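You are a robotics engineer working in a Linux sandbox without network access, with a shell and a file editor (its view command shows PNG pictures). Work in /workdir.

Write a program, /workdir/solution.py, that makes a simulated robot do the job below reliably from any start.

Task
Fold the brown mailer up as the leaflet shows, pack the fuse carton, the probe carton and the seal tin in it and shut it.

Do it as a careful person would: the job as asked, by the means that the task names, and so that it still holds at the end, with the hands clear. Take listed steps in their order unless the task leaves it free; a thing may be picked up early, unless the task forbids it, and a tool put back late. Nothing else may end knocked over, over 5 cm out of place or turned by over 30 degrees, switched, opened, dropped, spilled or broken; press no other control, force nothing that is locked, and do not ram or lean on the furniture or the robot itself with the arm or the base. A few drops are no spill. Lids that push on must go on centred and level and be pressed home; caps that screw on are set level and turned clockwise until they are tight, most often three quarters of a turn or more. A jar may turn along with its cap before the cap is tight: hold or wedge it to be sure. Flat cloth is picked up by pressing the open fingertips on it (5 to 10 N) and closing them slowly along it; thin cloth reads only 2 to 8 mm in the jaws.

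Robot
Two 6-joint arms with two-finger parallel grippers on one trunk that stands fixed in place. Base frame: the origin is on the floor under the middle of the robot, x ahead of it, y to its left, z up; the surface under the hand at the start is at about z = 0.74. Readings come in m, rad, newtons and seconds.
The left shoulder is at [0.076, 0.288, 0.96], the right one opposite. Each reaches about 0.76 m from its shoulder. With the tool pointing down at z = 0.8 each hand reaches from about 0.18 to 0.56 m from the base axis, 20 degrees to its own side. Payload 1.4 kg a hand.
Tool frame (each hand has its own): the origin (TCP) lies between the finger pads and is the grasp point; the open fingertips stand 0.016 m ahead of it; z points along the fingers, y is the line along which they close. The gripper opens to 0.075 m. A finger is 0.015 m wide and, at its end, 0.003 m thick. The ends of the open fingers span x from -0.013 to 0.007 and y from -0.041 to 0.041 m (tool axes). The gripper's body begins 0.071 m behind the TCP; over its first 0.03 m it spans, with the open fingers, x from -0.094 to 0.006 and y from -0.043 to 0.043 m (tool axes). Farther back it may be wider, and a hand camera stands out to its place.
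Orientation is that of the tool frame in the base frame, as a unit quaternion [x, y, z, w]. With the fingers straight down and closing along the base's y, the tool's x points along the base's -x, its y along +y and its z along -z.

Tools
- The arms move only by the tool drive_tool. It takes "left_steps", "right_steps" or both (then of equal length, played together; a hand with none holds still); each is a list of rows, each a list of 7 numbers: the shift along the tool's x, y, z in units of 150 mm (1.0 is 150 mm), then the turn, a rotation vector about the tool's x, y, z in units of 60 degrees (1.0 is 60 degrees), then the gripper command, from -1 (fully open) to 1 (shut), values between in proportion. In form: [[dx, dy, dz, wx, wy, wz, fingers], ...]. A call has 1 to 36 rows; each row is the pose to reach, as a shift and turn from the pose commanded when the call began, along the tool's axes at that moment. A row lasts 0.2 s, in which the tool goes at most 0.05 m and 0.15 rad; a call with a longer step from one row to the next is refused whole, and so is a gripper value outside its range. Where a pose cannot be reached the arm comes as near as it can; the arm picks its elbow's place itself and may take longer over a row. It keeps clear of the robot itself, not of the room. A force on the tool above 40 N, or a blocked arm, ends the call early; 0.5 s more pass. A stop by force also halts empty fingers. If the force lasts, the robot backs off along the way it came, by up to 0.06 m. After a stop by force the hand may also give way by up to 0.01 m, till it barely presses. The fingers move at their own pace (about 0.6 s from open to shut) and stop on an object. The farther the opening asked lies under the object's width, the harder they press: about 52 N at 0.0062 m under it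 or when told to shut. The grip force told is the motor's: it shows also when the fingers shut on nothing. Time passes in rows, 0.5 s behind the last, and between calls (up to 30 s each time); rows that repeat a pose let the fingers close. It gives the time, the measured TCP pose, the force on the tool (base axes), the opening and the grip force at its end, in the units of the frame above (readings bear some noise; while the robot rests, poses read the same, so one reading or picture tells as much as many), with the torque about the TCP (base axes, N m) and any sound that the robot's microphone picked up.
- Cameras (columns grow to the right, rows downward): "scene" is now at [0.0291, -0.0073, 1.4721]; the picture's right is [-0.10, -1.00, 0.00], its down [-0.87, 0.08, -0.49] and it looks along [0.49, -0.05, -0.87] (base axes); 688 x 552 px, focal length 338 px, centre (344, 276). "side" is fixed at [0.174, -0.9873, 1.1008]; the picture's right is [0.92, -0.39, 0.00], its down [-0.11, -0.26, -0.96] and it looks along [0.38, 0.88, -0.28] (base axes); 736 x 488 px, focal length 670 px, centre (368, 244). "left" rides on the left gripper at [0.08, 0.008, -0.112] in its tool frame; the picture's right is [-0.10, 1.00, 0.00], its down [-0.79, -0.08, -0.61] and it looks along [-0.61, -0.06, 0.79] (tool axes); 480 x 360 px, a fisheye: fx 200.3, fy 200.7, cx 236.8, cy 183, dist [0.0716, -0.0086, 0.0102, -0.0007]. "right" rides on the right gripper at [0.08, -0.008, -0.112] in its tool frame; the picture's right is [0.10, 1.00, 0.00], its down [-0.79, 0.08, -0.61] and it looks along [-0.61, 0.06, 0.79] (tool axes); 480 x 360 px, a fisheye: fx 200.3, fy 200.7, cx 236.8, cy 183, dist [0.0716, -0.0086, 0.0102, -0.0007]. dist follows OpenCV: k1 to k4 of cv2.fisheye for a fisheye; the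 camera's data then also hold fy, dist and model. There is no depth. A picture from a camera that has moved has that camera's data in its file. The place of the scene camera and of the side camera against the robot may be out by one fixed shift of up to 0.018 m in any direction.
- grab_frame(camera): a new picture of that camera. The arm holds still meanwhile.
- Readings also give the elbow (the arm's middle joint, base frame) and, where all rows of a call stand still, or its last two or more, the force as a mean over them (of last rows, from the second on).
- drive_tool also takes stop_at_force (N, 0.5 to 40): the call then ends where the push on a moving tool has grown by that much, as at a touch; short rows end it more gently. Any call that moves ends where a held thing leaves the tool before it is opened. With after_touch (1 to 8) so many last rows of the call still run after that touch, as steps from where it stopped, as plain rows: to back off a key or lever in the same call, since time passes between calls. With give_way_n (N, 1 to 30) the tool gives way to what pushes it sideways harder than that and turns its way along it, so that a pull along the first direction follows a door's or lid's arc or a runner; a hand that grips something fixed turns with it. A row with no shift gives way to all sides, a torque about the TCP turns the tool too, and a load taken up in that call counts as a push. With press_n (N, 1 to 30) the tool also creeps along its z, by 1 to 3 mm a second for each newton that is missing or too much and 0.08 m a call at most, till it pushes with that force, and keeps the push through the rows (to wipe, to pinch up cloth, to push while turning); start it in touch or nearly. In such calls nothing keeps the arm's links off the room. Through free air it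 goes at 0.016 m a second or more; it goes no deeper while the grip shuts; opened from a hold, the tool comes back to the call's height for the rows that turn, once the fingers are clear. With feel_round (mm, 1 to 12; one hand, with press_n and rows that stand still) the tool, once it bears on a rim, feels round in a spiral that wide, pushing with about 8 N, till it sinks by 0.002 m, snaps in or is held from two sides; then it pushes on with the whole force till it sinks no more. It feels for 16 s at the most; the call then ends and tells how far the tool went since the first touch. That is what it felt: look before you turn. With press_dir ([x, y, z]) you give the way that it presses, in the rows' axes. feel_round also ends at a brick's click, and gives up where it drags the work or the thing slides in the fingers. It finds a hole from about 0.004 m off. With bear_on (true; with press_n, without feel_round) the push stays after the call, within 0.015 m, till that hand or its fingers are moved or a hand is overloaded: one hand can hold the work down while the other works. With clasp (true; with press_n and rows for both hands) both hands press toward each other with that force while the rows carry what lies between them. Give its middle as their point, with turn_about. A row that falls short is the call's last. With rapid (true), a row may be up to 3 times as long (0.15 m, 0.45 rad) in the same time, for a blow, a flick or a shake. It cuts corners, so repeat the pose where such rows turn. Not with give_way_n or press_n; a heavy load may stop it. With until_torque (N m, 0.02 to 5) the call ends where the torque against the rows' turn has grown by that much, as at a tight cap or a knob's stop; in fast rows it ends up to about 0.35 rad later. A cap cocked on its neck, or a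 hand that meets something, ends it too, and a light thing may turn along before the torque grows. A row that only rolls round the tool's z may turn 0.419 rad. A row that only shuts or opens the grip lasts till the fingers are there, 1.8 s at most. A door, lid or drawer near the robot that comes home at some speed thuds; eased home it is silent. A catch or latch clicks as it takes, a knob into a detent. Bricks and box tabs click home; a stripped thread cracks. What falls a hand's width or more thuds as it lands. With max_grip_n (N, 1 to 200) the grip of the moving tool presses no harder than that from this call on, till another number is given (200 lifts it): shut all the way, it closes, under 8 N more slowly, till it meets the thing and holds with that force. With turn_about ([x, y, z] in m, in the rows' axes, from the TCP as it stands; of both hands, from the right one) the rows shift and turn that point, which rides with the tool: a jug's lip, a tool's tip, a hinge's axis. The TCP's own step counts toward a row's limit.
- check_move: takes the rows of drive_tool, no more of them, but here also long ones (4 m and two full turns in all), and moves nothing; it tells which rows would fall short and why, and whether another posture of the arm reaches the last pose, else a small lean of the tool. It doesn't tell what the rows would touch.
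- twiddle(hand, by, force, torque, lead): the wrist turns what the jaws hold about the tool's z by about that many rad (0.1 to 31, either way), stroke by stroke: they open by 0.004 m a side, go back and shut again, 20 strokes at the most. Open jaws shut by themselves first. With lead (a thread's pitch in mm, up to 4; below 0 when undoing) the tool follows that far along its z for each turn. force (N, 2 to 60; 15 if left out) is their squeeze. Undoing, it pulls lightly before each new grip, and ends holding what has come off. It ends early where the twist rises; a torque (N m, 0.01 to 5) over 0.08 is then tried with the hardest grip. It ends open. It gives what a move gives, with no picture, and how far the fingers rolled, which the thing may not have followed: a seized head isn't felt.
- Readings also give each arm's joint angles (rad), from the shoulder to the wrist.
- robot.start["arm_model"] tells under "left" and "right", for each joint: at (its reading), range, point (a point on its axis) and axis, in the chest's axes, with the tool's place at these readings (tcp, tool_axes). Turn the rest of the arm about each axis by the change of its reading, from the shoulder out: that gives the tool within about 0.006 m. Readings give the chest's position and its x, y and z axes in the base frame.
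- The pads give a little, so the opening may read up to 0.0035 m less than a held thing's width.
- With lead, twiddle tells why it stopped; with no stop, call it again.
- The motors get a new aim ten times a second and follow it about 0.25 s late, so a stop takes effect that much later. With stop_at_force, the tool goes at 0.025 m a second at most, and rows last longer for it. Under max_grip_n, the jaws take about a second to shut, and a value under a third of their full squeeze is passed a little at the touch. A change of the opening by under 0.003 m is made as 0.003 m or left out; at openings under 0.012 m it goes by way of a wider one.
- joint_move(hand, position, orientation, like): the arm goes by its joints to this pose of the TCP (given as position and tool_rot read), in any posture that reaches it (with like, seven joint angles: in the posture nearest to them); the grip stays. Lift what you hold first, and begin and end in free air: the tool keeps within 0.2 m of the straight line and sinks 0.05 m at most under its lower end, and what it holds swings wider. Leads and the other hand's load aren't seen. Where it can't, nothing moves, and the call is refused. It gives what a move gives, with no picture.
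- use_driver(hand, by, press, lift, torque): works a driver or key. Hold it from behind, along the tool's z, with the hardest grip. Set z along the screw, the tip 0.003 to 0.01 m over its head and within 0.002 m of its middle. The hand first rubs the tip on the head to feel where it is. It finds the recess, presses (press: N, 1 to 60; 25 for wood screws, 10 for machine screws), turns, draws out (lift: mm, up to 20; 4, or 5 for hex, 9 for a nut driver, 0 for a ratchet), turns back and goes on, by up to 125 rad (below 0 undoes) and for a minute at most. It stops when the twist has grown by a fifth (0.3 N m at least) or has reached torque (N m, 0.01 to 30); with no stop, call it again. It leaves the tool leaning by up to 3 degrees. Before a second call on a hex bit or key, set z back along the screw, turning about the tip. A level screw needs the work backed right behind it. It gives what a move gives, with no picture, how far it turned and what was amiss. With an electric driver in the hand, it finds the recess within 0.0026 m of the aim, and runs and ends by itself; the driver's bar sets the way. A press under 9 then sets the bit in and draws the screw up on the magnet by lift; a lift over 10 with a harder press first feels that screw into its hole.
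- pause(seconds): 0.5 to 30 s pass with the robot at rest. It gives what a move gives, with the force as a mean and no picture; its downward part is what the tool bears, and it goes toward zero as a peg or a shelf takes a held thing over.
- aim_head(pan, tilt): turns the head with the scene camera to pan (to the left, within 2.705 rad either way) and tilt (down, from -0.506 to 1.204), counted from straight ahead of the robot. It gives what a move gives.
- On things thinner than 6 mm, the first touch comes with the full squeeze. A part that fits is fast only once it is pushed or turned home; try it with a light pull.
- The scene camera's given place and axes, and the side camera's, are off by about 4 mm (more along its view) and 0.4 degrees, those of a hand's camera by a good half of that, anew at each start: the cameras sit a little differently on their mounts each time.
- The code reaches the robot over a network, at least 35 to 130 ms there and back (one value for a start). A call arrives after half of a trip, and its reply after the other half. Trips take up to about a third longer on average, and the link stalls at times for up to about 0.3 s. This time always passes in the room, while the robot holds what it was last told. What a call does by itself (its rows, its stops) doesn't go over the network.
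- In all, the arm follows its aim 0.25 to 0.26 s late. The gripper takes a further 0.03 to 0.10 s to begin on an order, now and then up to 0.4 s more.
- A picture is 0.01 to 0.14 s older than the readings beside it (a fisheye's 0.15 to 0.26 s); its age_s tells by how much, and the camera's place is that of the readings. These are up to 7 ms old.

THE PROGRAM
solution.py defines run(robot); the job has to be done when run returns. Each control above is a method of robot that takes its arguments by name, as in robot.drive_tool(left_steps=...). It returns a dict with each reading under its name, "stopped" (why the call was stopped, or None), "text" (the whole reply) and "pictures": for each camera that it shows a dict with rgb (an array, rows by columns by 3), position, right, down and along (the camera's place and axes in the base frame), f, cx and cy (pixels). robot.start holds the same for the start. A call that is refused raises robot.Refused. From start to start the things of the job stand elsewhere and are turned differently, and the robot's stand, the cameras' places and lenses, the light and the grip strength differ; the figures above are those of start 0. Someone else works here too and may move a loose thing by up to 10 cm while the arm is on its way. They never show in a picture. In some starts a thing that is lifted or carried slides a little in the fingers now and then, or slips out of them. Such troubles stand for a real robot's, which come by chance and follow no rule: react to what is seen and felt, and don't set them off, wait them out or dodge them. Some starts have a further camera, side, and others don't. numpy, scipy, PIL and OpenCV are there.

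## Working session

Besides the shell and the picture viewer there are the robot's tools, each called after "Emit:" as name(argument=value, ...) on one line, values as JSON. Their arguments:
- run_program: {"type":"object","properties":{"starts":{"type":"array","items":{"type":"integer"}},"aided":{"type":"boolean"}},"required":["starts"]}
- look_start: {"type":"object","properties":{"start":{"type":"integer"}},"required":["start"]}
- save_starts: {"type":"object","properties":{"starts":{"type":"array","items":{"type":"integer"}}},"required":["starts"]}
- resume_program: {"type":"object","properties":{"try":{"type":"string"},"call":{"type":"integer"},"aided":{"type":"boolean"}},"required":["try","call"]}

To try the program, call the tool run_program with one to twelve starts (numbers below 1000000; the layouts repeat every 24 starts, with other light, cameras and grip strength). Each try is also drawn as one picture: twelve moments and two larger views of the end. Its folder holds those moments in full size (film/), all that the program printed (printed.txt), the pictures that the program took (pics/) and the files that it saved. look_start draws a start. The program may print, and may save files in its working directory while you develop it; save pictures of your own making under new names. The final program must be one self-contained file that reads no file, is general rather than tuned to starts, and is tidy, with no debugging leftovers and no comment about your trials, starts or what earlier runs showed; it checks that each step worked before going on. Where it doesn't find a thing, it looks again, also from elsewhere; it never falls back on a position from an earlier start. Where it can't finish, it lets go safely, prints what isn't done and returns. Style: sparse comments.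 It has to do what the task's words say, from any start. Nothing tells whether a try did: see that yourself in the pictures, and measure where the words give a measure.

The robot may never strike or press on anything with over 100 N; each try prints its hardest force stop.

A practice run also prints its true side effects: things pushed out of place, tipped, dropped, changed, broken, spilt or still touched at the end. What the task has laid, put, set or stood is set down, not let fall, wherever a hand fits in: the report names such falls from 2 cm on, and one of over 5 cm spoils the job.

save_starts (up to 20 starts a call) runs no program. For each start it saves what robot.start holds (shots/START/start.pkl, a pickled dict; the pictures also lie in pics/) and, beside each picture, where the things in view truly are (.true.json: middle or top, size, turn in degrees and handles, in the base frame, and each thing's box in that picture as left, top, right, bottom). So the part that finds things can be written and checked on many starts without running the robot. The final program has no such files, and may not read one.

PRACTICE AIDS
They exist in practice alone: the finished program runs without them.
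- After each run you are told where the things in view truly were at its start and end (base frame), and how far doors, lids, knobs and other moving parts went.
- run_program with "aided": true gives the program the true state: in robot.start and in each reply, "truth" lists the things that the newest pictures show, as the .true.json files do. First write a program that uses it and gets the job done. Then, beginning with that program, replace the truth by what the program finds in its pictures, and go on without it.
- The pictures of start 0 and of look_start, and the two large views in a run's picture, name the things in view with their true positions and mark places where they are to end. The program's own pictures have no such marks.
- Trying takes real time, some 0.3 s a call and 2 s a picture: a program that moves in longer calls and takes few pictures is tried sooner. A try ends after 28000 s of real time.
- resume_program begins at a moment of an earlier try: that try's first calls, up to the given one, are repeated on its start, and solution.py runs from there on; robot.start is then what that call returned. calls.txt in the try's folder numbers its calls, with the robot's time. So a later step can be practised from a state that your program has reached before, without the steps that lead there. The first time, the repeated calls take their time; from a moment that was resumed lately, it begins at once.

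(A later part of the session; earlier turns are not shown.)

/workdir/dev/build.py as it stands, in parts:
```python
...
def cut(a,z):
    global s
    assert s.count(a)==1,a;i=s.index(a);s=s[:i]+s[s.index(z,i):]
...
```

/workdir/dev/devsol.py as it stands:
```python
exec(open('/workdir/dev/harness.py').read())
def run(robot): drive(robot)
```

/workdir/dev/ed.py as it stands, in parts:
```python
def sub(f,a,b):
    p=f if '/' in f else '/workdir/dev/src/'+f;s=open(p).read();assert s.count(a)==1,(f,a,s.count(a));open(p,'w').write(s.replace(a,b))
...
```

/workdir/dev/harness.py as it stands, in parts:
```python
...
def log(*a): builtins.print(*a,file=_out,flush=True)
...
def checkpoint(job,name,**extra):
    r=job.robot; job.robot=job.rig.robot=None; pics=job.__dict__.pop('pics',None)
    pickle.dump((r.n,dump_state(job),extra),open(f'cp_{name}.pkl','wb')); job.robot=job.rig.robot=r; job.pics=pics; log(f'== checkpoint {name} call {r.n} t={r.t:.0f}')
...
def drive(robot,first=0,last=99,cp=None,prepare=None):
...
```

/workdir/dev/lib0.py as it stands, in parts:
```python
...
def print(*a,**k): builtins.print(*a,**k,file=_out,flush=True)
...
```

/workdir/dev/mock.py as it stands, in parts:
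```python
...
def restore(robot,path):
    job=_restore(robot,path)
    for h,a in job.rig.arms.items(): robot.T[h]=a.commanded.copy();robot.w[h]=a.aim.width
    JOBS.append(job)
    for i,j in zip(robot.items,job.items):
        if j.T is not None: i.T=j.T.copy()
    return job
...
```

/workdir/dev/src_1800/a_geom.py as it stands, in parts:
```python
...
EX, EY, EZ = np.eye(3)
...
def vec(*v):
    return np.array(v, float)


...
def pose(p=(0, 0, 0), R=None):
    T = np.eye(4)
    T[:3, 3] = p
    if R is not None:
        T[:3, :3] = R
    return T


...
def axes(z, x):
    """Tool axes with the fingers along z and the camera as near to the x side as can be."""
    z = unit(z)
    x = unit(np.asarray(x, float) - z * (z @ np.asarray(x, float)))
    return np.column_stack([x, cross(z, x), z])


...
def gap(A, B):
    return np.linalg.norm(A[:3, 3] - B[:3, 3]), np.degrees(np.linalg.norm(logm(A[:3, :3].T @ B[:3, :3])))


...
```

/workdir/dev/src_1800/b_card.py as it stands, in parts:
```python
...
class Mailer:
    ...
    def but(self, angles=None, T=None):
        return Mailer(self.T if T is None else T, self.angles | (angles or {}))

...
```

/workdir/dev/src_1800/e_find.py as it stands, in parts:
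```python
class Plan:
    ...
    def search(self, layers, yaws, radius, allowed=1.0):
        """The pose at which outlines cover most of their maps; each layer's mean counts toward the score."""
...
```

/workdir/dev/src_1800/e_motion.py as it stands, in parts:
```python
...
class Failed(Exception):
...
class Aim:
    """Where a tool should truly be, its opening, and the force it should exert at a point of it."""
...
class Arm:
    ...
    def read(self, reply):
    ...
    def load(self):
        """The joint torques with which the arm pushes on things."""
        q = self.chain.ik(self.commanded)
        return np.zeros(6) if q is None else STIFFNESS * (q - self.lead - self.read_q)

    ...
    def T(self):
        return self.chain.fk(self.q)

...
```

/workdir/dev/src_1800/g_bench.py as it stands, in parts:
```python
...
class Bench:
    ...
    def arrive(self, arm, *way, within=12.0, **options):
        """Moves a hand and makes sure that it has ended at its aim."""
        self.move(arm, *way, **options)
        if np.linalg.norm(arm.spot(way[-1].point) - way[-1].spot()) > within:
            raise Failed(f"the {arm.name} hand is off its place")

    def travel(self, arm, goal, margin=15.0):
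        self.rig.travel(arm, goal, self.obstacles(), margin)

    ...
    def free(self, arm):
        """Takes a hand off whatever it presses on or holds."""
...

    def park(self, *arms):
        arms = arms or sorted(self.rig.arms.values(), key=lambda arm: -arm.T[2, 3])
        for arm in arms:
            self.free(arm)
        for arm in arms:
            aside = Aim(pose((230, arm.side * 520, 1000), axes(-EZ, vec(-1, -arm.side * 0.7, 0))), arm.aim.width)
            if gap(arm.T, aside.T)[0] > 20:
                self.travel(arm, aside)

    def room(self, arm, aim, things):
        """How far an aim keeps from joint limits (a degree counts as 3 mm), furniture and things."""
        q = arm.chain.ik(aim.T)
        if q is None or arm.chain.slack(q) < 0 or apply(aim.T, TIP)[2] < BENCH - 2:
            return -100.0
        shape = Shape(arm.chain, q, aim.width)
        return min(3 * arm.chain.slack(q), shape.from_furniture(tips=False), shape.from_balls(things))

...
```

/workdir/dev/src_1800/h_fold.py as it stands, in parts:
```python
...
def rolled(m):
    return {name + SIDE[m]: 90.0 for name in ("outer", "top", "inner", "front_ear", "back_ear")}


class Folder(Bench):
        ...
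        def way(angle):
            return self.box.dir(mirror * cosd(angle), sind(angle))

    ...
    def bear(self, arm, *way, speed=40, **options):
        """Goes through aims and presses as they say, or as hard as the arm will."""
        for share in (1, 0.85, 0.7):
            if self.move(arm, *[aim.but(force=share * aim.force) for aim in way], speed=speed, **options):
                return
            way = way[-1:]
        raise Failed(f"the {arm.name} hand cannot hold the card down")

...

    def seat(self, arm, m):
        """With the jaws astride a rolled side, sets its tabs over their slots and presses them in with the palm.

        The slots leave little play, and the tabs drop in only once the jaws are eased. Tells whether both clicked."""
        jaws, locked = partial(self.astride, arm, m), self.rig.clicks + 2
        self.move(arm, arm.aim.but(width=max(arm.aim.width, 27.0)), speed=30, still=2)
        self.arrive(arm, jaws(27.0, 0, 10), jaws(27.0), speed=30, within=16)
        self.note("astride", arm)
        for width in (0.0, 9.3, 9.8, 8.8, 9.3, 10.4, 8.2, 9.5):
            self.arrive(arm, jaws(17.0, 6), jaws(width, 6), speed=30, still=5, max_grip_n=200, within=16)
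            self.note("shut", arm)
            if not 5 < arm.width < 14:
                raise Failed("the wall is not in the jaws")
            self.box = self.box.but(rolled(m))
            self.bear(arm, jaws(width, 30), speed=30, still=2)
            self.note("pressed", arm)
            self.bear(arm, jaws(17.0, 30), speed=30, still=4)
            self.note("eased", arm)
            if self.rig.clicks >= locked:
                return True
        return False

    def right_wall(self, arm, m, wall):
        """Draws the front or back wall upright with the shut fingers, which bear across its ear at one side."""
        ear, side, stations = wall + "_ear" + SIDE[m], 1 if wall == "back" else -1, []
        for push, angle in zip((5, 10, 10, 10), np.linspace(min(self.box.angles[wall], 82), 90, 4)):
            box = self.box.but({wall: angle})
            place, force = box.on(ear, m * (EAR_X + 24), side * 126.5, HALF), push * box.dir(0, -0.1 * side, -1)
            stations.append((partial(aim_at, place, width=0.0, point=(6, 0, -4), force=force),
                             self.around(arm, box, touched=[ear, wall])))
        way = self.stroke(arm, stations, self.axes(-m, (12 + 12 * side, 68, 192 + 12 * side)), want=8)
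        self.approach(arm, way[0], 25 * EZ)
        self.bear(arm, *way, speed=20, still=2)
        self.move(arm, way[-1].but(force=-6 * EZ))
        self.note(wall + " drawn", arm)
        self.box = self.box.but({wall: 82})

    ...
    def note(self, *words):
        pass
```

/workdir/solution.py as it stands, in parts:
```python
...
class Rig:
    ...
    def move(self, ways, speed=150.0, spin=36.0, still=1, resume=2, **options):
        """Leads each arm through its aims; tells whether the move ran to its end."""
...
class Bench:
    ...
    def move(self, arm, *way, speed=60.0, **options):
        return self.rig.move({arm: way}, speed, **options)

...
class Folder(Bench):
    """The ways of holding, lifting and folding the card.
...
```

```bash
cd /workdir/dev; cp -r src src_1900; head -20 src/a_geom.py; python3 - <<'E'
exec(open('ed.py').read())
cut('g_bench.py','    def park(self, *arms):','    def room(self','''    def send_aside(self, arm):
        aside = Aim(pose((230, arm.side * 520, 1000), axes(-EZ, vec(-1, -arm.side * 0.7, 0))), arm.aim.width)
        if gap(arm.T, aside.T)[0] > 20:
            self.travel(arm, aside)

    def park(self, *arms):
        """Takes hands out of the way; of both, the higher one goes first unless the other bars its way."""
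        arms = arms or sorted(self.rig.arms.values(), key=lambda arm: -arm.T[2, 3])
        for arm in arms:
            self.free(arm)
        if len(arms) > 1:
            with suppress(Failed):
                self.send_aside(arms[0])
        for arm in arms[::-1]:
            self.send_aside(arm)

''')
E
cat env.py; cat build.py
```

```text
import re
from functools import cache, partial
from heapq import heappop, heappush
from itertools import permutations, product
from math import hypot

import cv2
import numpy as np
from scipy.linalg import block_diag
from scipy.spatial import ConvexHull
from scipy.spatial.distance import cdist
from scipy.spatial.transform import Rotation

# Lengths are in mm, angles in degrees (joint angles in rad), forces in N.
BENCH = 740.0
HANDS = ("left", "right")
EX, EY, EZ = np.eye(3)


def sind(a):
import sys,glob,pickle,json,os,time
for _f in sorted(glob.glob('/workdir/dev/src/*.py')): exec(compile(open(_f).read(),_f,'exec'))
np.set_printoptions(precision=1,suppress=True,linewidth=200)
def start(s): return pickle.load(open(f'/workdir/shots/{s}/start.pkl','rb'))
def truth(s):
    T={}
    for f in glob.glob(f'/workdir/shots/{s}/pics/*.true.json'):
        for t in json.load(open(f))['things']: T[t['name']]=t
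    return T
SHORT={'front wall':'front','back wall':'back','lid':'lid','tuck flap':'tuck'}
for _s,_t in(('right','+'),('left','-')):
    for _a,_b in(('front ear','front_ear'),('back ear','back_ear'),('lid wing','wing'),('outer wall','outer'),('wall top','top'),('inner wall','inner')): SHORT[_s+' '+_a]=_b+_t
def true_box(things):
    if isinstance(things,list): things={t['name']:t for t in things}
    b=things['brown mailer'];parts={SHORT[n[13:]]:t for n,t in things.items() if n[13:] in SHORT}
    M=Mailer(np.eye(4),{k:t['now'] for k,t in parts.items()});F=M.frames()
    A=[vec(0,0,1.5)];B=[np.array(b['centre'])*1000]
    for k,t in parts.items():
        if all(a in parts for a in lineage(k)[:-1]) or not any(abs(t['now'])>1 for t in parts.values()):
            pt=crease_line(k)[0].copy()
            if 'ear' in k: pt[1]=96.2*(1 if 'back' in k else -1)
            if 'wing' in k: pt[1]=187.9
            A.append(apply(F[k],pt));B.append(np.array(t['pivot'])*1000)
    A=np.array(A)[:,:2];B=np.array(B)[:,:2];a,c=A-A.mean(0),B-B.mean(0)
    yaw=np.degrees(np.arctan2(np.sum(a[:,0]*c[:,1]-a[:,1]*c[:,0]),np.sum(a*c))) if len(A)>3 else b['yaw']
    t=B.mean(0)-rot(EZ,yaw)[:2,:2]@A.mean(0);M.T=flat_pose(*t,yaw);M.known=set(parts);M.tilt=b['tilt'];return M
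def overlay(pic,box,k=2,full=False):
    im=cv2.resize((255*(pic.rgb/255)**.75).astype('u1'),None,fx=k,fy=k,interpolation=cv2.INTER_CUBIC)
    cs,_=cv2.findContours(cv2.resize(pic.hidden,None,fx=k,fy=k,interpolation=0),cv2.RETR_LIST,cv2.CHAIN_APPROX_SIMPLE);cv2.drawContours(im,cs,-1,(0,160,255),1)
    if box is None: return im
    if full:
        for n,F in box.frames().items(): cv2.polylines(im,[np.round((pic.project(apply(F,RIMS[n][1]))+.5)*k-.5).astype(np.int32)],True,(255,255,0),1)
    P,pa,uv,n,w=outline_points(pic,box.frames())
    if len(P):
        d=find_edges(pic,uv,n,2)
        for p,e in zip(uv,d): cv2.circle(im,tuple(np.round((p+.5)*k-.5).astype(int)),1,(0,255,0) if abs(e)<1.5 else (255,0,0),-1)
    return im
def show(ims,cols=3,name='m'):
    h=max(i.shape[0] for i in ims);w=max(i.shape[1] for i in ims);W=np.zeros((h*((len(ims)+cols-1)//cols),w*cols,3),'u1')
    for i,im in enumerate(ims): W[i//cols*h:i//cols*h+im.shape[0],i%cols*w:i%cols*w+im.shape[1]]=im
    cv2.imwrite(f'/workdir/pics/{name}.png',W[...,::-1])
def read_pose(r,h): return pose(np.array(r[h+'_position'])*1000,Rotation.from_quat(r[h+'_tool_rot']).as_matrix())
# builds the self-contained program: python3 build.py [target]
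import ast,glob,re,sys,collections
s=''.join(open(f).read() for f in sorted(glob.glob('/workdir/dev/src/*.py')))
def sub(a,b=''):
    global s
    assert s.count(a)==1,(a,s.count(a));s=s.replace(a,b)
def cut(a,z):
    global s
    assert s.count(a)==1,a;i=s.index(a);s=s[:i]+s[s.index(z,i):]
sub('        for arm in arms:\n            self.note("slid", arm)\n')
sub('\n    def note(self, *words):\n        pass\n')
s=re.sub(r'^ *self\.note\(.*\)\n','',s,flags=re.M)
sub('        self.last_room = least, np.linalg.norm(bends)\n')
cut('\n    def doubt(self, arm, q):','\n\ndef pointing')
cut('    box.doubt = {','    box.match = ')
sub('    The result carries how sure each angle is and which share of each panel\'s rim was met."""','    The result carries the cameras\' shifts and the share of the outline that was met."""')
sub('met, seen = np.zeros(len(order)), np.zeros(len(order))','met = seen = 0.0')
sub('''            pic.match = np.sum(weight * (found & (np.abs(d) < 1.5))) / max(weight.sum(), 1)
            np.add.at(seen, panel, weight)
            np.add.at(met, panel, weight * (found & (np.abs(d) < 1.5)))
''','''            agreed = np.sum(weight * (found & (np.abs(d) < 1.5)))
            pic.match = agreed / max(weight.sum(), 1)
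            met, seen = met + agreed, seen + weight.sum()
''')
sub('met.sum() / max(seen.sum(), 1)','met / max(seen, 1)')
sub('def __init__(self, name, data, cast=None):','def __init__(self, name, data):')
sub('''        self.cast = self.colour_cast() if cast is None else cast
''')
sub('self.width, self.squeeze = 1000 * float(value("width")), float(value("gripper_force"))','self.width = 1000 * float(value("width"))')
sub('/ self.cast','/ self.colour_cast()')
s='"""Folds a roll-end mailer up from its flat blank, packs three things in it and shuts it."""\n'+s
assert 'note' not in s
tree=ast.parse(s)
used=collections.Counter()
for n in ast.walk(tree):
    if isinstance(n,ast.Name) and isinstance(n.ctx,ast.Load): used[n.id]+=1
    if isinstance(n,ast.Attribute) and isinstance(n.ctx,ast.Load): used[n.attr]+=1
for n in ast.walk(tree):
    names=[]
    if isinstance(n,(ast.FunctionDef,ast.ClassDef)): names=[n.name]
    if isinstance(n,ast.Name) and isinstance(n.ctx,ast.Store): names=[n.id]
    if isinstance(n,ast.Attribute) and isinstance(n.ctx,ast.Store): names=[n.attr]
    if isinstance(n,ast.alias): names=[n.asname or n.name]
    for k in names:
        if not used[k] and k not in('_','run','__init__'): print('unused',k,n.lineno)
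    if isinstance(n,ast.FunctionDef):
        loads={m.id for m in ast.walk(n) if isinstance(m,ast.Name) and isinstance(m.ctx,ast.Load)}
        for k in [a.arg for a in n.args.args]+[m.id for m in ast.walk(n) if isinstance(m,ast.Name) and isinstance(m.ctx,ast.Store)]:
            if k not in loads and k not in('_','self'): print('unused local',k,'in',n.name)
open(sys.argv[1] if len(sys.argv)>1 else '/workdir/solution.py','w').write(s)
print(len(s.splitlines()),'lines, longest',max(map(len,s.splitlines())))
```

```bash
cd /workdir/dev; python3 - <<'E'
exec(open('ed.py').read())
sub('a_geom.py','import re\n','import re\nfrom contextlib import suppress\n')
E
cat > seatsol.py <<'E'
exec(open('/workdir/dev/harness.py').read())
os.environ['QUICK']='1'
_seat=Folder.seat
def _cp_seat(job,arm,m):
    checkpoint(job,'seat'+arm.name);os.environ.pop('QUICK',None)
    try: return _seat(job,arm,m)
    finally: os.environ['QUICK']='1'
Folder.seat=_cp_seat
def run(robot): drive(robot,0,10)
E
cp seatsol.py ../solution.py; OMP_NUM_THREADS=1 DOG=400 timeout 420 python3 mock.py 9 2>&1 | tail -5; grep -c . /tmp/mock9/out.txt; grep "==" /tmp/mock9/out.txt | tail -8
```

```text
  File "<string>", line 31, in dump_state
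  File "<string>", line 31, in dump_state

park AttributeError("'NoneType' object has no attribute 'grab_frame'")
 cpu 56.05759406089783
1108
== checkpoint seatright call 351 t=700
== checkpoint seatright call 351 t=700
== checkpoint seatright call 351 t=700
== checkpoint seatright call 351 t=700
== checkpoint seatright call 351 t=700
== checkpoint seatright call 351 t=700
== checkpoint seatright call 351 t=700
== FAILED the right side RecursionError('maximum recursion depth exceeded')
```

```bash
cd /workdir/dev; grep -n "_seat" mock.py; sed -i 's/\b_seat\b/_plain_seat/g' seatsol.py; cp seatsol.py ../solution.py; OMP_NUM_THREADS=1 DOG=400 timeout 420 python3 mock.py 9 2>&1 | tail -3;  grep "==" /tmp/mock9/out.txt | tail -5
```

```text
8:_seat=Folder.seat
9:def _mock_seat(job,arm,m): _seat(job,arm,m);job.rig.clicks+=2;return True
10:Folder.seat=_mock_seat
   stroke left room 0 bend 0 [(30, 20, 180)] -> [(30, 20, 180)]
   stroke right room 0 bend 0 [(168, 37, 5)] -> [(168, 37, 5)]
 cpu 67.37180137634277
== checkpoint 10 call 396 t=812
== DONE 9 the right side real 58
== checkpoint seatleft call 437 t=891
== checkpoint 11 call 470 t=981
== DONE 10 the left side real 67
```

Emit:
run_program(starts=[137,128,124,136,129], aided=true)

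```text
start 137: the program ran to its end; ended at 1107 s after 531 calls; force stops 2, the hardest at 104 N; side effects: none; picture: runs/068_start137/film.png
truly, at the start (base frame, m): brown mailer middle [0.452, 0.217, 0.741], turned -37.0 degrees; fuse carton middle [0.317, 0.481, 0.748], turned -105.0 degrees; brown mailer inside top [0.454, 0.221, 0.743], turned -37.0 degrees; probe carton middle [0.538, 0.551, 0.75], turned 40.0 degrees; seal tin middle [0.442, -0.254, 0.748], turned -171.0 degrees; brown mailer left inner wall middle [0.286, 0.341, 0.741], turned to 0.0 degrees (shut 90.0, open 0.0); brown mailer left back ear middle [0.41, 0.366, 0.741], turned to 0.0 degrees (shut 90.0, open 0.0); brown mailer left wall top middle [0.316, 0.319, 0.741], turned to 0.0 degrees (shut 90.0, open 0.0); brown mailer left outer wall middle [0.346, 0.297, 0.741], turned to 0.0 degrees (shut 90.0, open 0.0); brown mailer left lid wing middle [0.475, 0.437, 0.741], turned to 0.0 degrees (shut 90.0, open 0.0); brown mailer front wall middle [0.395, 0.141, 0.741], turned to 0.0 degrees (shut 90.0, open 0.0); brown mailer left front ear middle [0.297, 0.215, 0.741], turned to -0.0 degrees (shut 90.0, open 0.0); brown mailer back wall middle [0.509, 0.294, 0.741], turned to -0.0 degrees (shut 90.0, open 0.0); brown mailer right front ear middle [0.494, 0.069, 0.741], turned to -0.0 degrees (shut 90.0, open 0.0); brown mailer lid middle [0.565, 0.369, 0.741], turned to -0.0 degrees (shut 90.0, open 0.0); brown mailer tuck flap middle [0.619, 0.442, 0.741], turned to -0.0 degrees (shut 90.0, open 0.0)
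truly, at the end (base frame, m): brown mailer middle [0.45, -0.01, 0.741], turned -88.0 degrees; fuse carton middle [0.333, 0.507, 0.748], turned -142.0 degrees; brown mailer inside top [0.454, -0.01, 0.743], turned -88.0 degrees; probe carton middle [0.435, 0.568, 0.75], turned 36.0 degrees; seal tin middle [0.357, -0.412, 0.748], turned 168.0 degrees
truly, parts that move: brown mailer left inner wall turns from 90 (shut) to 0 (open) degrees: 0 at the start, 0 to 109.2 on the way, 88.8 at the end; brown mailer left back ear turns from 90 (shut) to 0 (open) degrees: 0 at the start, -1.1 to 143.4 on the way, 89.5 at the end; brown mailer left wall top turns from 90 (shut) to 0 (open) degrees: 0 at the start, -0.1 to 98.3 on the way, 90.6 at the end; brown mailer left outer wall turns from 90 (shut) to 0 (open) degrees: 0 at the start, 0 to 90.4 on the way, 89.6 at the end; brown mailer left lid wing turns from 90 (shut) to 0 (open) degrees: 0 at the start, 0 to 0 on the way, 0 at the end; brown mailer front wall turns from 90 (shut) to 0 (open) degrees: 0 at the start, 0 to 140 on the way, 89.6 at the end; brown mailer left front ear turns from 90 (shut) to 0 (open) degrees: -0 at the start, -10.5 to 145.5 on the way, 89.5 at the end; brown mailer back wall turns from 90 (shut) to 0 (open) degrees: -0 at the start, -0 to 136.6 on the way, 89.3 at the end

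start 128: the program ran to its end; ended at 1037 s after 499 calls; force stops 0; side effects: none; picture: runs/068_start128/film.png
truly, at the start (base frame, m): brown mailer middle [0.282, -0.017, 0.741], turned -88.0 degrees; fuse carton middle [0.285, 0.321, 0.748], turned 32.0 degrees; brown mailer inside top [0.286, -0.017, 0.743], turned -88.0 degrees; probe carton middle [0.457, 0.304, 0.75], turned 3.0 degrees; seal tin middle [0.26, -0.413, 0.748], turned 148.0 degrees; brown mailer right outer wall middle [0.287, -0.149, 0.741], turned to 0.0 degrees (shut 90.0, open 0.0); brown mailer right back ear middle [0.381, -0.136, 0.741], turned to 0.0 degrees (shut 90.0, open 0.0); brown mailer back wall middle [0.378, -0.013, 0.741], turned to -0.0 degrees (shut 90.0, open 0.0); brown mailer right wall top middle [0.288, -0.186, 0.741], turned to 0.0 degrees (shut 90.0, open 0.0); brown mailer left wall top middle [0.276, 0.153, 0.741], turned to 0.0 degrees (shut 90.0, open 0.0); brown mailer left outer wall middle [0.277, 0.116, 0.741], turned to 0.0 degrees (shut 90.0, open 0.0); brown mailer left inner wall middle [0.274, 0.19, 0.741], turned to 0.0 degrees (shut 90.0, open 0.0); brown mailer left back ear middle [0.371, 0.109, 0.741], turned to 0.0 degrees (shut 90.0, open 0.0); brown mailer right inner wall middle [0.29, -0.223, 0.741], turned to 0.0 degrees (shut 90.0, open 0.0); brown mailer right front ear middle [0.193, -0.143, 0.741], turned to -0.0 degrees (shut 90.0, open 0.0); brown mailer front wall middle [0.187, -0.02, 0.741], turned to 0.0 degrees (shut 90.0, open 0.0)
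truly, at the end (base frame, m): brown mailer middle [0.439, 0.013, 0.741], turned -89.0 degrees; fuse carton middle [0.326, 0.388, 0.748], turned 18.0 degrees; brown mailer inside top [0.443, 0.013, 0.743], turned -89.0 degrees; probe carton middle [0.326, 0.487, 0.75], turned 34.0 degrees; seal tin middle [0.26, -0.413, 0.748], turned 148.0 degrees
truly, parts that move: brown mailer right outer wall turns from 90 (shut) to 0 (open) degrees: 0 at the start, 0 to 90.3 on the way, 89.6 at the end; brown mailer right back ear turns from 90 (shut) to 0 (open) degrees: 0 at the start, -8.5 to 142.3 on the way, 89.5 at the end; brown mailer back wall turns from 90 (shut) to 0 (open) degrees: -0 at the start, -0 to 139 on the way, 89.1 at the end; brown mailer right wall top turns from 90 (shut) to 0 (open) degrees: 0 at the start, -0.6 to 90.6 on the way, 88.9 at the end; brown mailer left wall top turns from 90 (shut) to 0 (open) degrees: 0 at the start, -0.1 to 98.2 on the way, 90.9 at the end; brown mailer left outer wall turns from 90 (shut) to 0 (open) degrees: 0 at the start, 0 to 90.4 on the way, 89.6 at the end; brown mailer left inner wall turns from 90 (shut) to 0 (open) degrees: 0 at the start, 0 to 105.9 on the way, 88.5 at the end; brown mailer left back ear turns from 90 (shut) to 0 (open) degrees: 0 at the start, -1.1 to 141.1 on the way, 89.5 at the end

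start 124: the program ran to its end; ended at 1024 s after 484 calls; force stops 1, the hardest at 59 N; side effects: none; picture: runs/068_start124/film.png
truly, at the start (base frame, m): brown mailer middle [0.468, 0.086, 0.741], turned -168.0 degrees; fuse carton middle [0.368, 0.311, 0.748], turned 111.0 degrees; brown mailer inside top [0.469, 0.082, 0.743], turned -168.0 degrees; probe carton middle [0.265, 0.3, 0.75], turned -173.0 degrees; seal tin middle [0.284, -0.147, 0.748], turned 82.0 degrees; brown mailer right inner wall middle [0.266, 0.043, 0.741], turned to 0.0 degrees (shut 90.0, open 0.0); brown mailer right wall top middle [0.302, 0.051, 0.741], turned to 0.0 degrees (shut 90.0, open 0.0); brown mailer right back ear middle [0.368, -0.031, 0.741], turned to 0.0 degrees (shut 90.0, open 0.0); brown mailer right outer wall middle [0.339, 0.059, 0.741], turned to 0.0 degrees (shut 90.0, open 0.0); brown mailer right lid wing middle [0.398, -0.123, 0.741], turned to 0.0 degrees (shut 90.0, open 0.0); brown mailer right front ear middle [0.329, 0.153, 0.741], turned to -0.0 degrees (shut 90.0, open 0.0); brown mailer front wall middle [0.448, 0.179, 0.741], turned to 0.0 degrees (shut 90.0, open 0.0); brown mailer back wall middle [0.488, -0.007, 0.741], turned to -0.0 degrees (shut 90.0, open 0.0); brown mailer lid middle [0.508, -0.099, 0.741], turned to -0.0 degrees (shut 90.0, open 0.0); brown mailer left front ear middle [0.569, 0.204, 0.741], turned to -0.0 degrees (shut 90.0, open 0.0); brown mailer tuck flap middle [0.526, -0.187, 0.741], turned to -0.0 degrees (shut 90.0, open 0.0)
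truly, at the end (base frame, m): brown mailer middle [0.443, 0.001, 0.741], turned -94.0 degrees; fuse carton middle [0.335, 0.496, 0.748], turned -143.0 degrees; brown mailer inside top [0.447, 0.0, 0.743], turned -94.0 degrees; probe carton middle [0.334, 0.4, 0.75], turned -159.0 degrees; seal tin middle [0.319, -0.415, 0.748], turned -41.0 degrees
truly, parts that move: brown mailer right inner wall turns from 90 (shut) to 0 (open) degrees: 0 at the start, 0 to 118.5 on the way, 90.6 at the end; brown mailer right wall top turns from 90 (shut) to 0 (open) degrees: 0 at the start, 0 to 90.7 on the way, 88.8 at the end; brown mailer right back ear turns from 90 (shut) to 0 (open) degrees: 0 at the start, -7.7 to 142 on the way, 89.5 at the end; brown mailer right outer wall turns from 90 (shut) to 0 (open) degrees: 0 at the start, 0 to 90.7 on the way, 89.6 at the end; brown mailer right lid wing turns from 90 (shut) to 0 (open) degrees: 0 at the start, 0 to 0.1 on the way, 0 at the end; brown mailer right front ear turns from 90 (shut) to 0 (open) degrees: -0 at the start, -10.3 to 143.7 on the way, 89.5 at the end; brown mailer front wall turns from 90 (shut) to 0 (open) degrees: 0 at the start, 0 to 139.9 on the way, 89.1 at the end; brown mailer back wall turns from 90 (shut) to 0 (open) degrees: -0 at the start, -0 to 138.7 on the way, 89.1 at the end

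start 136: the program ran to its end; ended at 1067 s after 499 calls; force stops 2, the hardest at 73 N; side effects: none; picture: runs/068_start136/film.png
truly, at the start (base frame, m): brown mailer middle [0.573, 0.111, 0.741], turned 76.0 degrees; fuse carton middle [0.421, 0.519, 0.748], turned 156.0 degrees; brown mailer inside top [0.569, 0.112, 0.743], turned 76.0 degrees; probe carton middle [0.295, 0.364, 0.75], turned -131.0 degrees; seal tin middle [0.283, -0.132, 0.748], turned -11.0 degrees; brown mailer left lid wing middle [0.362, 0.046, 0.741], turned to 0.0 degrees (shut 90.0, open 0.0); brown mailer tuck flap middle [0.301, 0.177, 0.741], turned to -0.0 degrees (shut 90.0, open 0.0); brown mailer right lid wing middle [0.415, 0.265, 0.741], turned to 0.0 degrees (shut 90.0, open 0.0); brown mailer lid middle [0.389, 0.155, 0.741], turned to -0.0 degrees (shut 90.0, open 0.0); brown mailer left back ear middle [0.453, 0.014, 0.741], turned to 0.0 degrees (shut 90.0, open 0.0); brown mailer right back ear middle [0.51, 0.252, 0.741], turned to 0.0 degrees (shut 90.0, open 0.0); brown mailer back wall middle [0.48, 0.133, 0.741], turned to -0.0 degrees (shut 90.0, open 0.0); brown mailer left inner wall middle [0.524, -0.09, 0.741], turned to 0.0 degrees (shut 90.0, open 0.0); brown mailer left wall top middle [0.533, -0.054, 0.741], turned to 0.0 degrees (shut 90.0, open 0.0); brown mailer left outer wall middle [0.542, -0.018, 0.741], turned to 0.0 degrees (shut 90.0, open 0.0); brown mailer right outer wall middle [0.604, 0.239, 0.741], turned to 0.0 degrees (shut 90.0, open 0.0)
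truly, at the end (base frame, m): brown mailer middle [0.449, 0.008, 0.741], turned -87.0 degrees; fuse carton middle [0.421, 0.519, 0.748], turned 156.0 degrees; brown mailer inside top [0.453, 0.009, 0.743], turned -87.0 degrees; probe carton middle [0.328, 0.394, 0.75], turned -162.0 degrees; seal tin middle [0.348, -0.405, 0.748], turned -153.0 degrees
truly, parts that move: brown mailer left lid wing turns from 90 (shut) to 0 (open) degrees: 0 at the start, 0 to 0 on the way, 0 at the end; brown mailer tuck flap turns from 90 (shut) to 0 (open) degrees: -0 at the start, -0 to 44.9 on the way, 17.7 at the end; brown mailer right lid wing turns from 90 (shut) to 0 (open) degrees: 0 at the start, 0 to 0 on the way, 0 at the end; brown mailer lid turns from 90 (shut) to 0 (open) degrees: -0 at the start, -1.5 to 11.8 on the way, -0.6 at the end; brown mailer left back ear turns from 90 (shut) to 0 (open) degrees: 0 at the start, -1.1 to 142.7 on the way, 89.5 at the end; brown mailer right back ear turns from 90 (shut) to 0 (open) degrees: 0 at the start, -5.4 to 141.6 on the way, 89.5 at the end; brown mailer back wall turns from 90 (shut) to 0 (open) degrees: -0 at the start, -0 to 137.5 on the way, 89.3 at the end; brown mailer left inner wall turns from 90 (shut) to 0 (open) degrees: 0 at the start, 0 to 110.7 on the way, 89.4 at the end

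start 129: the program ran to its end; ended at 1136 s after 524 calls; force stops 0; side effects: none; picture: runs/068_start129/film.png
truly, at the start (base frame, m): brown mailer middle [0.401, 0.232, 0.741], turned -126.0 degrees; fuse carton middle [0.446, 0.515, 0.748], turned 44.0 degrees; brown mailer inside top [0.404, 0.229, 0.743], turned -126.0 degrees; probe carton middle [0.246, 0.407, 0.75], turned 86.0 degrees; seal tin middle [0.457, -0.159, 0.748], turned -41.0 degrees; brown mailer right inner wall middle [0.28, 0.064, 0.741], turned to 0.0 degrees (shut 90.0, open 0.0); brown mailer front wall middle [0.324, 0.288, 0.741], turned to 0.0 degrees (shut 90.0, open 0.0); brown mailer right wall top middle [0.301, 0.094, 0.741], turned to 0.0 degrees (shut 90.0, open 0.0); brown mailer right outer wall middle [0.323, 0.124, 0.741], turned to 0.0 degrees (shut 90.0, open 0.0); brown mailer right back ear middle [0.405, 0.077, 0.741], turned to 0.0 degrees (shut 90.0, open 0.0); brown mailer right front ear middle [0.253, 0.188, 0.741], turned to -0.0 degrees (shut 90.0, open 0.0); brown mailer left front ear middle [0.397, 0.386, 0.741], turned to -0.0 degrees (shut 90.0, open 0.0); brown mailer right lid wing middle [0.489, 0.029, 0.741], turned to 0.0 degrees (shut 90.0, open 0.0); brown mailer left outer wall middle [0.479, 0.339, 0.741], turned to 0.0 degrees (shut 90.0, open 0.0); brown mailer left wall top middle [0.501, 0.369, 0.741], turned to 0.0 degrees (shut 90.0, open 0.0); brown mailer back wall middle [0.478, 0.175, 0.741], turned to -0.0 degrees (shut 90.0, open 0.0)
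truly, at the end (base frame, m): brown mailer middle [0.448, 0.007, 0.741], turned -89.0 degrees; fuse carton middle [0.446, 0.548, 0.748], turned 33.0 degrees; brown mailer inside top [0.452, 0.007, 0.743], turned -89.0 degrees; probe carton middle [0.324, 0.504, 0.75], turned 39.0 degrees; seal tin middle [0.361, -0.401, 0.748], turned -63.0 degrees
truly, parts that move: brown mailer right inner wall turns from 90 (shut) to 0 (open) degrees: 0 at the start, 0 to 122.5 on the way, 91.6 at the end; brown mailer front wall turns from 90 (shut) to 0 (open) degrees: 0 at the start, 0 to 138.7 on the way, 90 at the end; brown mailer right wall top turns from 90 (shut) to 0 (open) degrees: 0 at the start, 0 to 90 on the way, 87.8 at the end; brown mailer right outer wall turns from 90 (shut) to 0 (open) degrees: 0 at the start, 0 to 92.3 on the way, 89.6 at the end; brown mailer right back ear turns from 90 (shut) to 0 (open) degrees: 0 at the start, -5.9 to 141.3 on the way, 89.5 at the end; brown mailer right front ear turns from 90 (shut) to 0 (open) degrees: -0 at the start, -7.8 to 147.5 on the way, 89.5 at the end; brown mailer left front ear turns from 90 (shut) to 0 (open) degrees: -0 at the start, -7.8 to 147.3 on the way, 89.5 at the end; brown mailer right lid wing turns from 90 (shut) to 0 (open) degrees: 0 at the start, 0 to 0.1 on the way, 0 at the end
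```

```bash
cd /workdir/runs; cat > /workdir/dev/seatlog.py <<'E'
import sys,re
for d in sys.argv[1:]:
    out=[];s='+'
    for l in open(d+'/out.txt'):
        m=re.match(r'\[(\d+)\] (astride|shut|pressed|eased|homed) ([lr]) at \[(.*?)\] off \[(.*?)\] push \[(.*?)\].* w (\S+)',l)
        if m:
            s='-' if m[3]=='l' else '+'
            out.append((f'\n  [{m[1]}]' if m[2]=='astride' else '')+f'{m[2][:3]}{m[3] if m[2]=="astride" else ""} z{float(m[5].split()[2]):.1f}')
        elif re.match(r'\[\d+\] (astride|shut|pressed|eased|homed) box',l):
            a=dict(re.findall(r'(\w+[+-])=(\S+)',l)); out.append(f'({a.get("top"+s)}/{a.get("inner"+s)})')
        elif l.startswith('   ![') and 'click' in l: out.append('CLICK'*l.count('click'))
        elif 'its limit at' in l: out.append('STOP'+re.search(r'at (\d+) N',l)[1]+l[4:10].strip())
    print(d,' '.join(out))
E
python3 ../dev/seatlog.py 068_start*; for d in 068_start*; do echo "== $d"; grep "^== FAILED\|^Trying\|   !\[\|     stop\|checkpoint seat" $d/out.txt | grep -v "held thing\|heard" | cut -c1-300; done
```

```text
068_start124 
  [363]astr z3.4 (59/104) shu z1.6 (61/118) pre z-0.4 (61/118) eas z-1.5 (72/100) shu z1.5 (67/113) pre z-1.7 (73/108) CLICKCLICK eas z-2.7 (82/98) 
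  [465]astl z6.2 (97/65) shu z5.5 (74/106) pre z-0.2 (74/106) CLICKCLICK STOP59[471] eas z-5.1 (94/86)
068_start128 
  [394]astr z3.4 (62/102) shu z2.6 (64/116) pre z0.3 (64/116) eas z-0.8 (70/106) shu z2.0 (69/111) pre z-0.8 (73/107) CLICKCLICK eas z-2.4 (84/96) 
  [485]astl z1.5 (93/70) shu z1.2 (74/106) pre z-2.6 (75/105) CLICKCLICK eas z-5.4 (91/88)
068_start129 
  [407]astr z5.0 (52/111) shu z1.4 (57/122) pre z-5.2 (59/120) eas z-8.2 (69/103) shu z-1.8 (69/111) pre z-8.3 (73/107) CLICKCLICK eas z-9.3 (83/97) 
  [510]astl z1.7 (83/81) shu z1.5 (72/108) pre z-3.2 (72/108) CLICKCLICK eas z-5.5 (91/88)
068_start136 
  [380]astr z6.7 (49/113) shu z4.2 (57/123) pre z-1.1 (59/121) STOP73[386] eas z-5.9 (66/107) shu z-1.9 (69/111) pre z-6.8 (72/108) CLICKCLICK eas z-7.7 (80/99) 
  [471]astl z3.3 (94/68) shu z3.2 (71/110) pre z-1.2 (72/108) STOP59[477] eas z-1.6 (70/109) CLICKCLICK shu z-0.6 (81/99) pre z-4.1 (90/90) eas z-4.3 (90/89)
068_start137 
  [408]astr z8.4 (46/112) shu z5.7 (56/123) pre z0.9 (58/121) STOP94[414] eas z-5.1 (64/109) shu z-4.2 (67/113) pre z-8.8 (68/112) eas z-8.9 (69/109) shu z-4.5 (69/110) pre z-9.7 (77/103) CLICKCLICK eas z-10.6 (86/95) 
  [506]astl z6.0 (98/64) shu z5.4 (73/108) pre z-0.2 (73/107) STOP104[512] eas z-3.2 (70/108) shu z-1.2 (79/101) CLICKCLICK pre z-7.2 (91/90) eas z-7.5 (91/89)
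== 068_start124
== checkpoint seatright call 361 t=786
== checkpoint seatleft call 463 t=983
   ![471] stopped in row 1 (left hand): the force on the tool passed its limit at 59 N (the readings are from after the stop); the commanded pose is now the measured one
     stop left tip [471.  97. 756.] aim [472.  97. 757.] cmd [360. 133. 662.] q [ 32.  36. 116.  -9. 107.  24.] qc [ 33.  46. 120.   3. 103.  26.] furn 41 stand 294 fix 270 other 51 felt [1. 0. 2.] ['roll', 'seat', 'bear']
== 068_start128
   ![81] stopped in row 20 (right hand): the arm was blocked (hand on something outside); the commanded pose is now the measured one
     stop left tip [505. 172. 745.] aim [501. 175. 744.] cmd [492. 177. 721.] q [ 21.  42. 105.  15.  90. -78.] qc [ 20.  44. 105.  14.  88. -79.] furn 66 stand 294 fix 178 other 166 felt [ 0. -0.  1.] ['step', 'leg', 'slide_toward']
     stop right tip [ 529. -115.  755.] aim [ 516. -120.  748.] cmd [ 435. -145.  691.] q [ 21.  43. 106.  -5.  88.   2.] qc [ 21.  46. 109.   8.  87.   2.] furn 41 stand 45 fix 45 other 174 felt [1. 1. 0.] ['step', 'leg', 'slide_toward']
== checkpoint seatright call 392 t=830
== checkpoint seatleft call 483 t=1006
== 068_start129
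== checkpoint seatright call 405 t=906
== checkpoint seatleft call 508 t=1103
== 068_start136
== checkpoint seatright call 378 t=826
   ![386] stopped in row 2 (right hand): the force on the tool passed its limit at 73 N (the readings are from after the stop); the commanded pose is now the measured one
     stop right tip [476. -86. 758.] aim [474. -88. 757.] cmd [ 363. -125.  663.] q [ 34.  37. 114.  -8. 107.  21.] qc [ 34.  47. 118.   4. 104.  23.] furn 43 stand 262 fix 262 other 15 felt [-0. -1.  0.] ['roll', 'seat', 'bear']
== checkpoint seatleft call 469 t=1012
   ![477] stopped in row 2 (left hand): the force on the tool passed its limit at 59 N (the readings are from after the stop); the commanded pose is now the measured one
     stop left tip [470.  88. 760.] aim [469.  88. 757.] cmd [360. 146. 662.] q [ 34.  37. 114.  -3. 115.  28.] qc [ 35.  48. 117.   8. 110.  30.] furn 42 stand 341 fix 269 other 51 felt [2. 0. 3.] ['roll', 'seat', 'bear']
== 068_start137
   ![101] stopped in row 19 (left hand): the force on the tool changed by as much as was asked; the commanded pose now lies on the row's line, as far along as the tool got
     stop left tip [448. 267. 742.] aim [494. 238. 744.] cmd [494. 217. 728.] q [ 14.  37. 113.  19.  98. -74.] qc [ 16.  41. 111.   8.  89. -75.] furn 64 stand 318 fix 199 other 174 felt [1. 0. 2.] ['step', 'leg', 'slide_toward']
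     stop right tip [499. -50. 749.] aim [495. -62. 745.] cmd [ 429. -101.  686.] q [ 23.  43. 112. -11.  85.  77.] qc [ 22.  46. 116.  -1.  88.  74.] furn 53 stand 177 fix 177 other 187 felt [-2. -1.  0.] ['step', 'leg', 'slide_toward']
== checkpoint seatright call 401 t=861
   ![414] stopped in row 2 (right hand): the force on the tool passed its limit at 94 N (the readings are from after the stop); the commanded pose is now the measured one
     stop right tip [462. -88. 754.] aim [466. -90. 757.] cmd [ 362. -136.  665.] q [ 32.  36. 115.  -5. 106.  22.] qc [ 33.  46. 119.   5. 103.  24.] furn 43 stand 235 fix 235 other 13 felt [ 1. -0.  2.] ['roll', 'seat', 'bear']
== checkpoint seatleft call 504 t=1058
   ![512] stopped in row 2 (left hand): the force on the tool passed its limit at 104 N (the readings are from after the stop); the commanded pose is now the measured one
     stop left tip [461.  82. 759.] aim [462.  82. 757.] cmd [364. 126. 666.] q [ 36.  36. 114.  -5. 114.  30.] qc [ 36.  47. 118.   5. 110.  32.] furn 44 stand 289 fix 289 other 50 felt [ 1. -1.  1.] ['roll', 'seat', 'bear']
```

```bash
cd /workdir/dev; python3 - <<'E'
exec(open('ed.py').read())
sub('h_fold.py','''        self.note("astride", arm)
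''','''        self.note("astride", arm)
        self.move(arm, jaws(17.0, 18), speed=30, still=3)
        self.note("homed", arm)
''')
E
cat > seattry.py <<'E'
exec(open('/workdir/dev/harness.py').read())
CP=open('/workdir/dev/which.txt').read().strip()
def run(robot):
    job=restore(robot,CP);arm=job.rig.right if CP.endswith('right') else job.rig.left
    log('result',job.seat(arm,-arm.side))
E
echo 068_start137/cp_seatright > which.txt
cp seatsol.py ../solution.py; OMP_NUM_THREADS=1 DOG=400 timeout 420 python3 mock.py 9 2>&1 | tail -1;  grep "==" /tmp/mock9/out.txt | tail -2; cp seattry.py ../solution.py; python3 - <<'E'
import os;os.chdir('/tmp')
exec(open('/workdir/solution.py').read())
class R: start={}; Refused=Exception
job=restore(R(),CP);print(job.rig.right.aim.width,job.robot.n)
E
cat /tmp/out.txt
```

```text
 cpu 70.32410311698914
== checkpoint 11 call 472 t=988
== DONE 10 the left side real 70
9.106307055256234 401
```

Emit:
resume_program(try="068_start137", call=401, aided=true)

```text
start 137: the program ran to its end; ended at 892 s after 23 calls; force stops 0; side effects: spares box is still touched; spares box right side is still touched; spares box right roll is still touched; picture: runs/069_start137/film.png
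truly, at the start (base frame, m): brown mailer middle [0.452, 0.217, 0.741], turned -37.0 degrees; fuse carton middle [0.317, 0.481, 0.748], turned -105.0 degrees; brown mailer inside top [0.454, 0.221, 0.743], turned -37.0 degrees; probe carton middle [0.538, 0.551, 0.75], turned 40.0 degrees; seal tin middle [0.442, -0.254, 0.748], turned -171.0 degrees; brown mailer left inner wall middle [0.286, 0.341, 0.741], turned to 0.0 degrees (shut 90.0, open 0.0); brown mailer left back ear middle [0.41, 0.366, 0.741], turned to 0.0 degrees (shut 90.0, open 0.0); brown mailer left wall top middle [0.316, 0.319, 0.741], turned to 0.0 degrees (shut 90.0, open 0.0); brown mailer left outer wall middle [0.346, 0.297, 0.741], turned to 0.0 degrees (shut 90.0, open 0.0); brown mailer left lid wing middle [0.475, 0.437, 0.741], turned to 0.0 degrees (shut 90.0, open 0.0); brown mailer front wall middle [0.395, 0.141, 0.741], turned to 0.0 degrees (shut 90.0, open 0.0); brown mailer left front ear middle [0.297, 0.215, 0.741], turned to -0.0 degrees (shut 90.0, open 0.0); brown mailer back wall middle [0.509, 0.294, 0.741], turned to -0.0 degrees (shut 90.0, open 0.0); brown mailer right front ear middle [0.494, 0.069, 0.741], turned to -0.0 degrees (shut 90.0, open 0.0); brown mailer lid middle [0.565, 0.369, 0.741], turned to -0.0 degrees (shut 90.0, open 0.0); brown mailer tuck flap middle [0.619, 0.442, 0.741], turned to -0.0 degrees (shut 90.0, open 0.0)
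truly, at the end (base frame, m): brown mailer middle [0.45, 0.002, 0.741], turned -86.0 degrees; fuse carton middle [0.333, 0.507, 0.748], turned -142.0 degrees; brown mailer inside top [0.454, 0.002, 0.743], turned -86.0 degrees; probe carton middle [0.435, 0.568, 0.75], turned 36.0 degrees; seal tin middle [0.357, -0.412, 0.748], turned 168.0 degrees; brown mailer right inner wall middle [0.456, -0.09, 0.777], turned to 97.3 degrees (shut 90.0, open 0.0); brown mailer right outer wall middle [0.457, -0.097, 0.776], turned to 89.6 degrees (shut 90.0, open 0.0); brown mailer right back ear middle [0.493, -0.091, 0.777], turned to 89.5 degrees (shut 90.0, open 0.0); brown mailer right front ear middle [0.42, -0.096, 0.776], turned to 89.5 degrees (shut 90.0, open 0.0); brown mailer right wall top middle [0.456, -0.093, 0.81], turned to 83.0 degrees (shut 90.0, open 0.0); brown mailer left front ear middle [0.406, 0.098, 0.776], turned to 81.3 degrees (shut 90.0, open 0.0); brown mailer left back ear middle [0.48, 0.102, 0.777], turned to 83.3 degrees (shut 90.0, open 0.0); brown mailer left outer wall middle [0.44, 0.134, 0.742], turned to 0.0 degrees (shut 90.0, open 0.0); brown mailer front wall middle [0.386, -0.003, 0.775], turned to 85.5 degrees (shut 90.0, open 0.0); brown mailer back wall middle [0.514, 0.006, 0.776], turned to 84.7 degrees (shut 90.0, open 0.0); brown mailer left wall top middle [0.438, 0.171, 0.742], turned to -0.1 degrees (shut 90.0, open 0.0)
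truly, parts that move: brown mailer left inner wall turns from 90 (shut) to 0 (open) degrees: 0 at the start, 0 to 0.1 on the way, 0.1 at the end; brown mailer left back ear turns from 90 (shut) to 0 (open) degrees: 0 at the start, -1.1 to 143.4 on the way, 83.3 at the end; brown mailer left wall top turns from 90 (shut) to 0 (open) degrees: 0 at the start, -0.1 to 0 on the way, -0.1 at the end; brown mailer left outer wall turns from 90 (shut) to 0 (open) degrees: 0 at the start, 0 to 0.2 on the way, 0 at the end; brown mailer left lid wing turns from 90 (shut) to 0 (open) degrees: 0 at the start, 0 to 0 on the way, 0 at the end; brown mailer front wall turns from 90 (shut) to 0 (open) degrees: 0 at the start, 0 to 140 on the way, 85.5 at the end; brown mailer left front ear turns from 90 (shut) to 0 (open) degrees: -0 at the start, -10.5 to 145.5 on the way, 81.3 at the end; brown mailer back wall turns from 90 (shut) to 0 (open) degrees: -0 at the start, -0 to 136.6 on the way, 84.7 at the end
```

```bash
cd /workdir/runs; python3 ../dev/seatlog.py 069_start137; cut -c1-220 069_start137/out.txt | grep -v " box "
```

```text
069_start137 
  [403]astr z13.6 (45/111) hom z2.8 (55/116) shu z-1.8 (58/121) pre z-6.2 (59/121) eas z-8.3 (64/108) shu z-4.2 (68/112) pre z-8.3 (70/110) eas z-8.8 (70/109) shu z-4.5 (69/111) pre z-8.7 (73/107) CLICKCLICK eas z-10.0 (81/99)
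[403] astride r at [ 88.4 -23.5  85.6] off [-3.1 -1.5 13.6] push [-1.4  5.6 -8.4] felt [-1.2  4.1 -8.7] w 27.5
[405] homed r at [ 89.5 -20.5  74.8] off [-2.5  1.5  2.8] push [ -1.8   0.6 -20. ] felt [ -2.7   4.3 -21.8] w 18.2
[407] shut r at [ 94.9 -20.7  70.2] off [-0.6  1.3 -1.8] push [-0.6 -0.8 -6.2] felt [-0.4 -0.6 -5. ] w 8.5
[409] pressed r at [ 94.1 -24.3  65.8] off [-1.4 -2.3 -6.2] push [ -2.2  -1.2 -29.2] felt [ -2.    1.1 -27.9] w 8.3
[411] eased r at [ 91.  -25.8  63.7] off [-1.  -3.8 -8.3] push [ -1.7  -1.8 -26.9] felt [ -2.5  -0.3 -27.2] w 17.8
[413] shut r at [ 95.2 -22.5  67.8] off [-0.3 -0.5 -4.2] push [ 0.  -1.3 -3.9] felt [ 2.2 -2.7 -4.5] w 9.6
[415] pressed r at [ 93.8 -25.8  63.7] off [-1.7 -3.8 -8.3] push [ -1.5  -1.9 -26.7] felt [  0.6  -2.7 -26.1] w 9.8
[417] eased r at [ 90.3 -25.9  63.2] off [-1.7 -3.9 -8.8] push [ -1.5  -1.6 -26.4] felt [ -2.5  -0.2 -27.9] w 16.8
[419] shut r at [ 94.8 -22.3  67.5] off [-0.7 -0.3 -4.5] push [-0.1 -1.  -3.9] felt [ 1.6 -2.1 -4.4] w 9.8
[421] pressed r at [ 93.5 -25.7  63.3] off [-2.  -3.7 -8.7] push [ -1.4  -1.9 -26.4] felt [  0.9  -1.8 -27.5] w 9.8
   ![423] heard: click, click
[423] eased r at [ 90.1 -26.1  62. ] off [ -1.9  -4.1 -10. ] push [ -1.1  -2.4 -25.6] felt [ -1.6  -0.7 -27. ] w 16.8
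result True
```

```bash
cd /workdir/dev; python3 - <<'E'
exec(open('ed.py').read())
cut('h_fold.py','    def seat(self, arm, m):','    def right_wall(self','''    def seat(self, arm, m):
        """With the jaws astride a rolled side, sets its tabs over their slots and presses them in with the palm.

        The slots leave little play, and the tabs drop in only once the jaws are eased. The palm is first brought
        down slowly onto the wall, lest it fall there under load. Tells whether both tabs clicked."""
        jaws, locked = partial(self.astride, arm, m), self.rig.clicks + 2

        def squeeze(width):
            self.arrive(arm, jaws(17.0, 6), jaws(width, 6), speed=30, still=5, max_grip_n=200, within=22)
            self.note("shut", arm)
            if not 5 < arm.width < 14:
                raise Failed("the wall is not in the jaws")

        self.move(arm, arm.aim.but(width=max(arm.aim.width, 27.0)), speed=30, still=2)
        self.arrive(arm, jaws(27.0, 0, 10), jaws(27.0), speed=30, within=22)
        self.note("astride", arm)
        squeeze(0.0)
        self.box = self.box.but(rolled(m))
        self.move(arm, jaws(17.0, 6), speed=30, still=3)
        for force in (14, 22, 30):
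            self.bear(arm, jaws(17.0, force), speed=30, still=2)
        self.note("homed", arm)
        for width in (0.0, 9.3, 9.8, 8.8, 9.3, 10.4, 8.2, 9.5):
            if self.rig.clicks >= locked:
                break
            squeeze(width)
            self.bear(arm, jaws(width, 30), speed=30, still=2)
            self.note("pressed", arm)
            self.bear(arm, jaws(17.0, 30), speed=30, still=4)
            self.note("eased", arm)
        return self.rig.clicks >= locked

''')
E
python3 build.py; (SOL=/workdir/dev/mockfinal.py OMP_NUM_THREADS=1 DOG=400 timeout 420 python3 mock.py 2 2>&1 | tail -3) & (SOL=/workdir/dev/devsol.py OMP_NUM_THREADS=1 DOG=400 timeout 420 python3 mock.py 13 2>&1 | tail -1; grep "==" /tmp/mock13/out.txt | tail -1); wait; cat mockfinal.py
```

```text
2478 lines, longest 128
 cpu 98.84209704399109
== DONE 12 shutting the lid real 99
The mailer is folded, packed and shut.
 cpu 113.08323049545288
# SOL for mock.py: runs the built program against the mock
exec(open('/workdir/dev/harness.py').read())
def run(robot):
    G={};exec(compile(open('/workdir/solution.py').read(),'final.py','exec'),G)
    G['find_stand'],G['find_bench']=find_stand,find_bench
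    seat=G['Folder'].seat
    def mock_seat(job,arm,m): seat(job,arm,m);job.rig.clicks+=2;return True
    G['Folder'].seat=mock_seat
    init=G['Bench'].__init__
    def mock_init(job,r): init(job,r);JOBS.append(job)
    G['Bench'].__init__=mock_init
    def true_q(arm):
        q=arm.chain.ik(arm.aim.T) if hasattr(arm,'aim') else None
        return arm.read_q if q is None else q
    G['Arm'].q=property(true_q)
    G['run'](robot)
```

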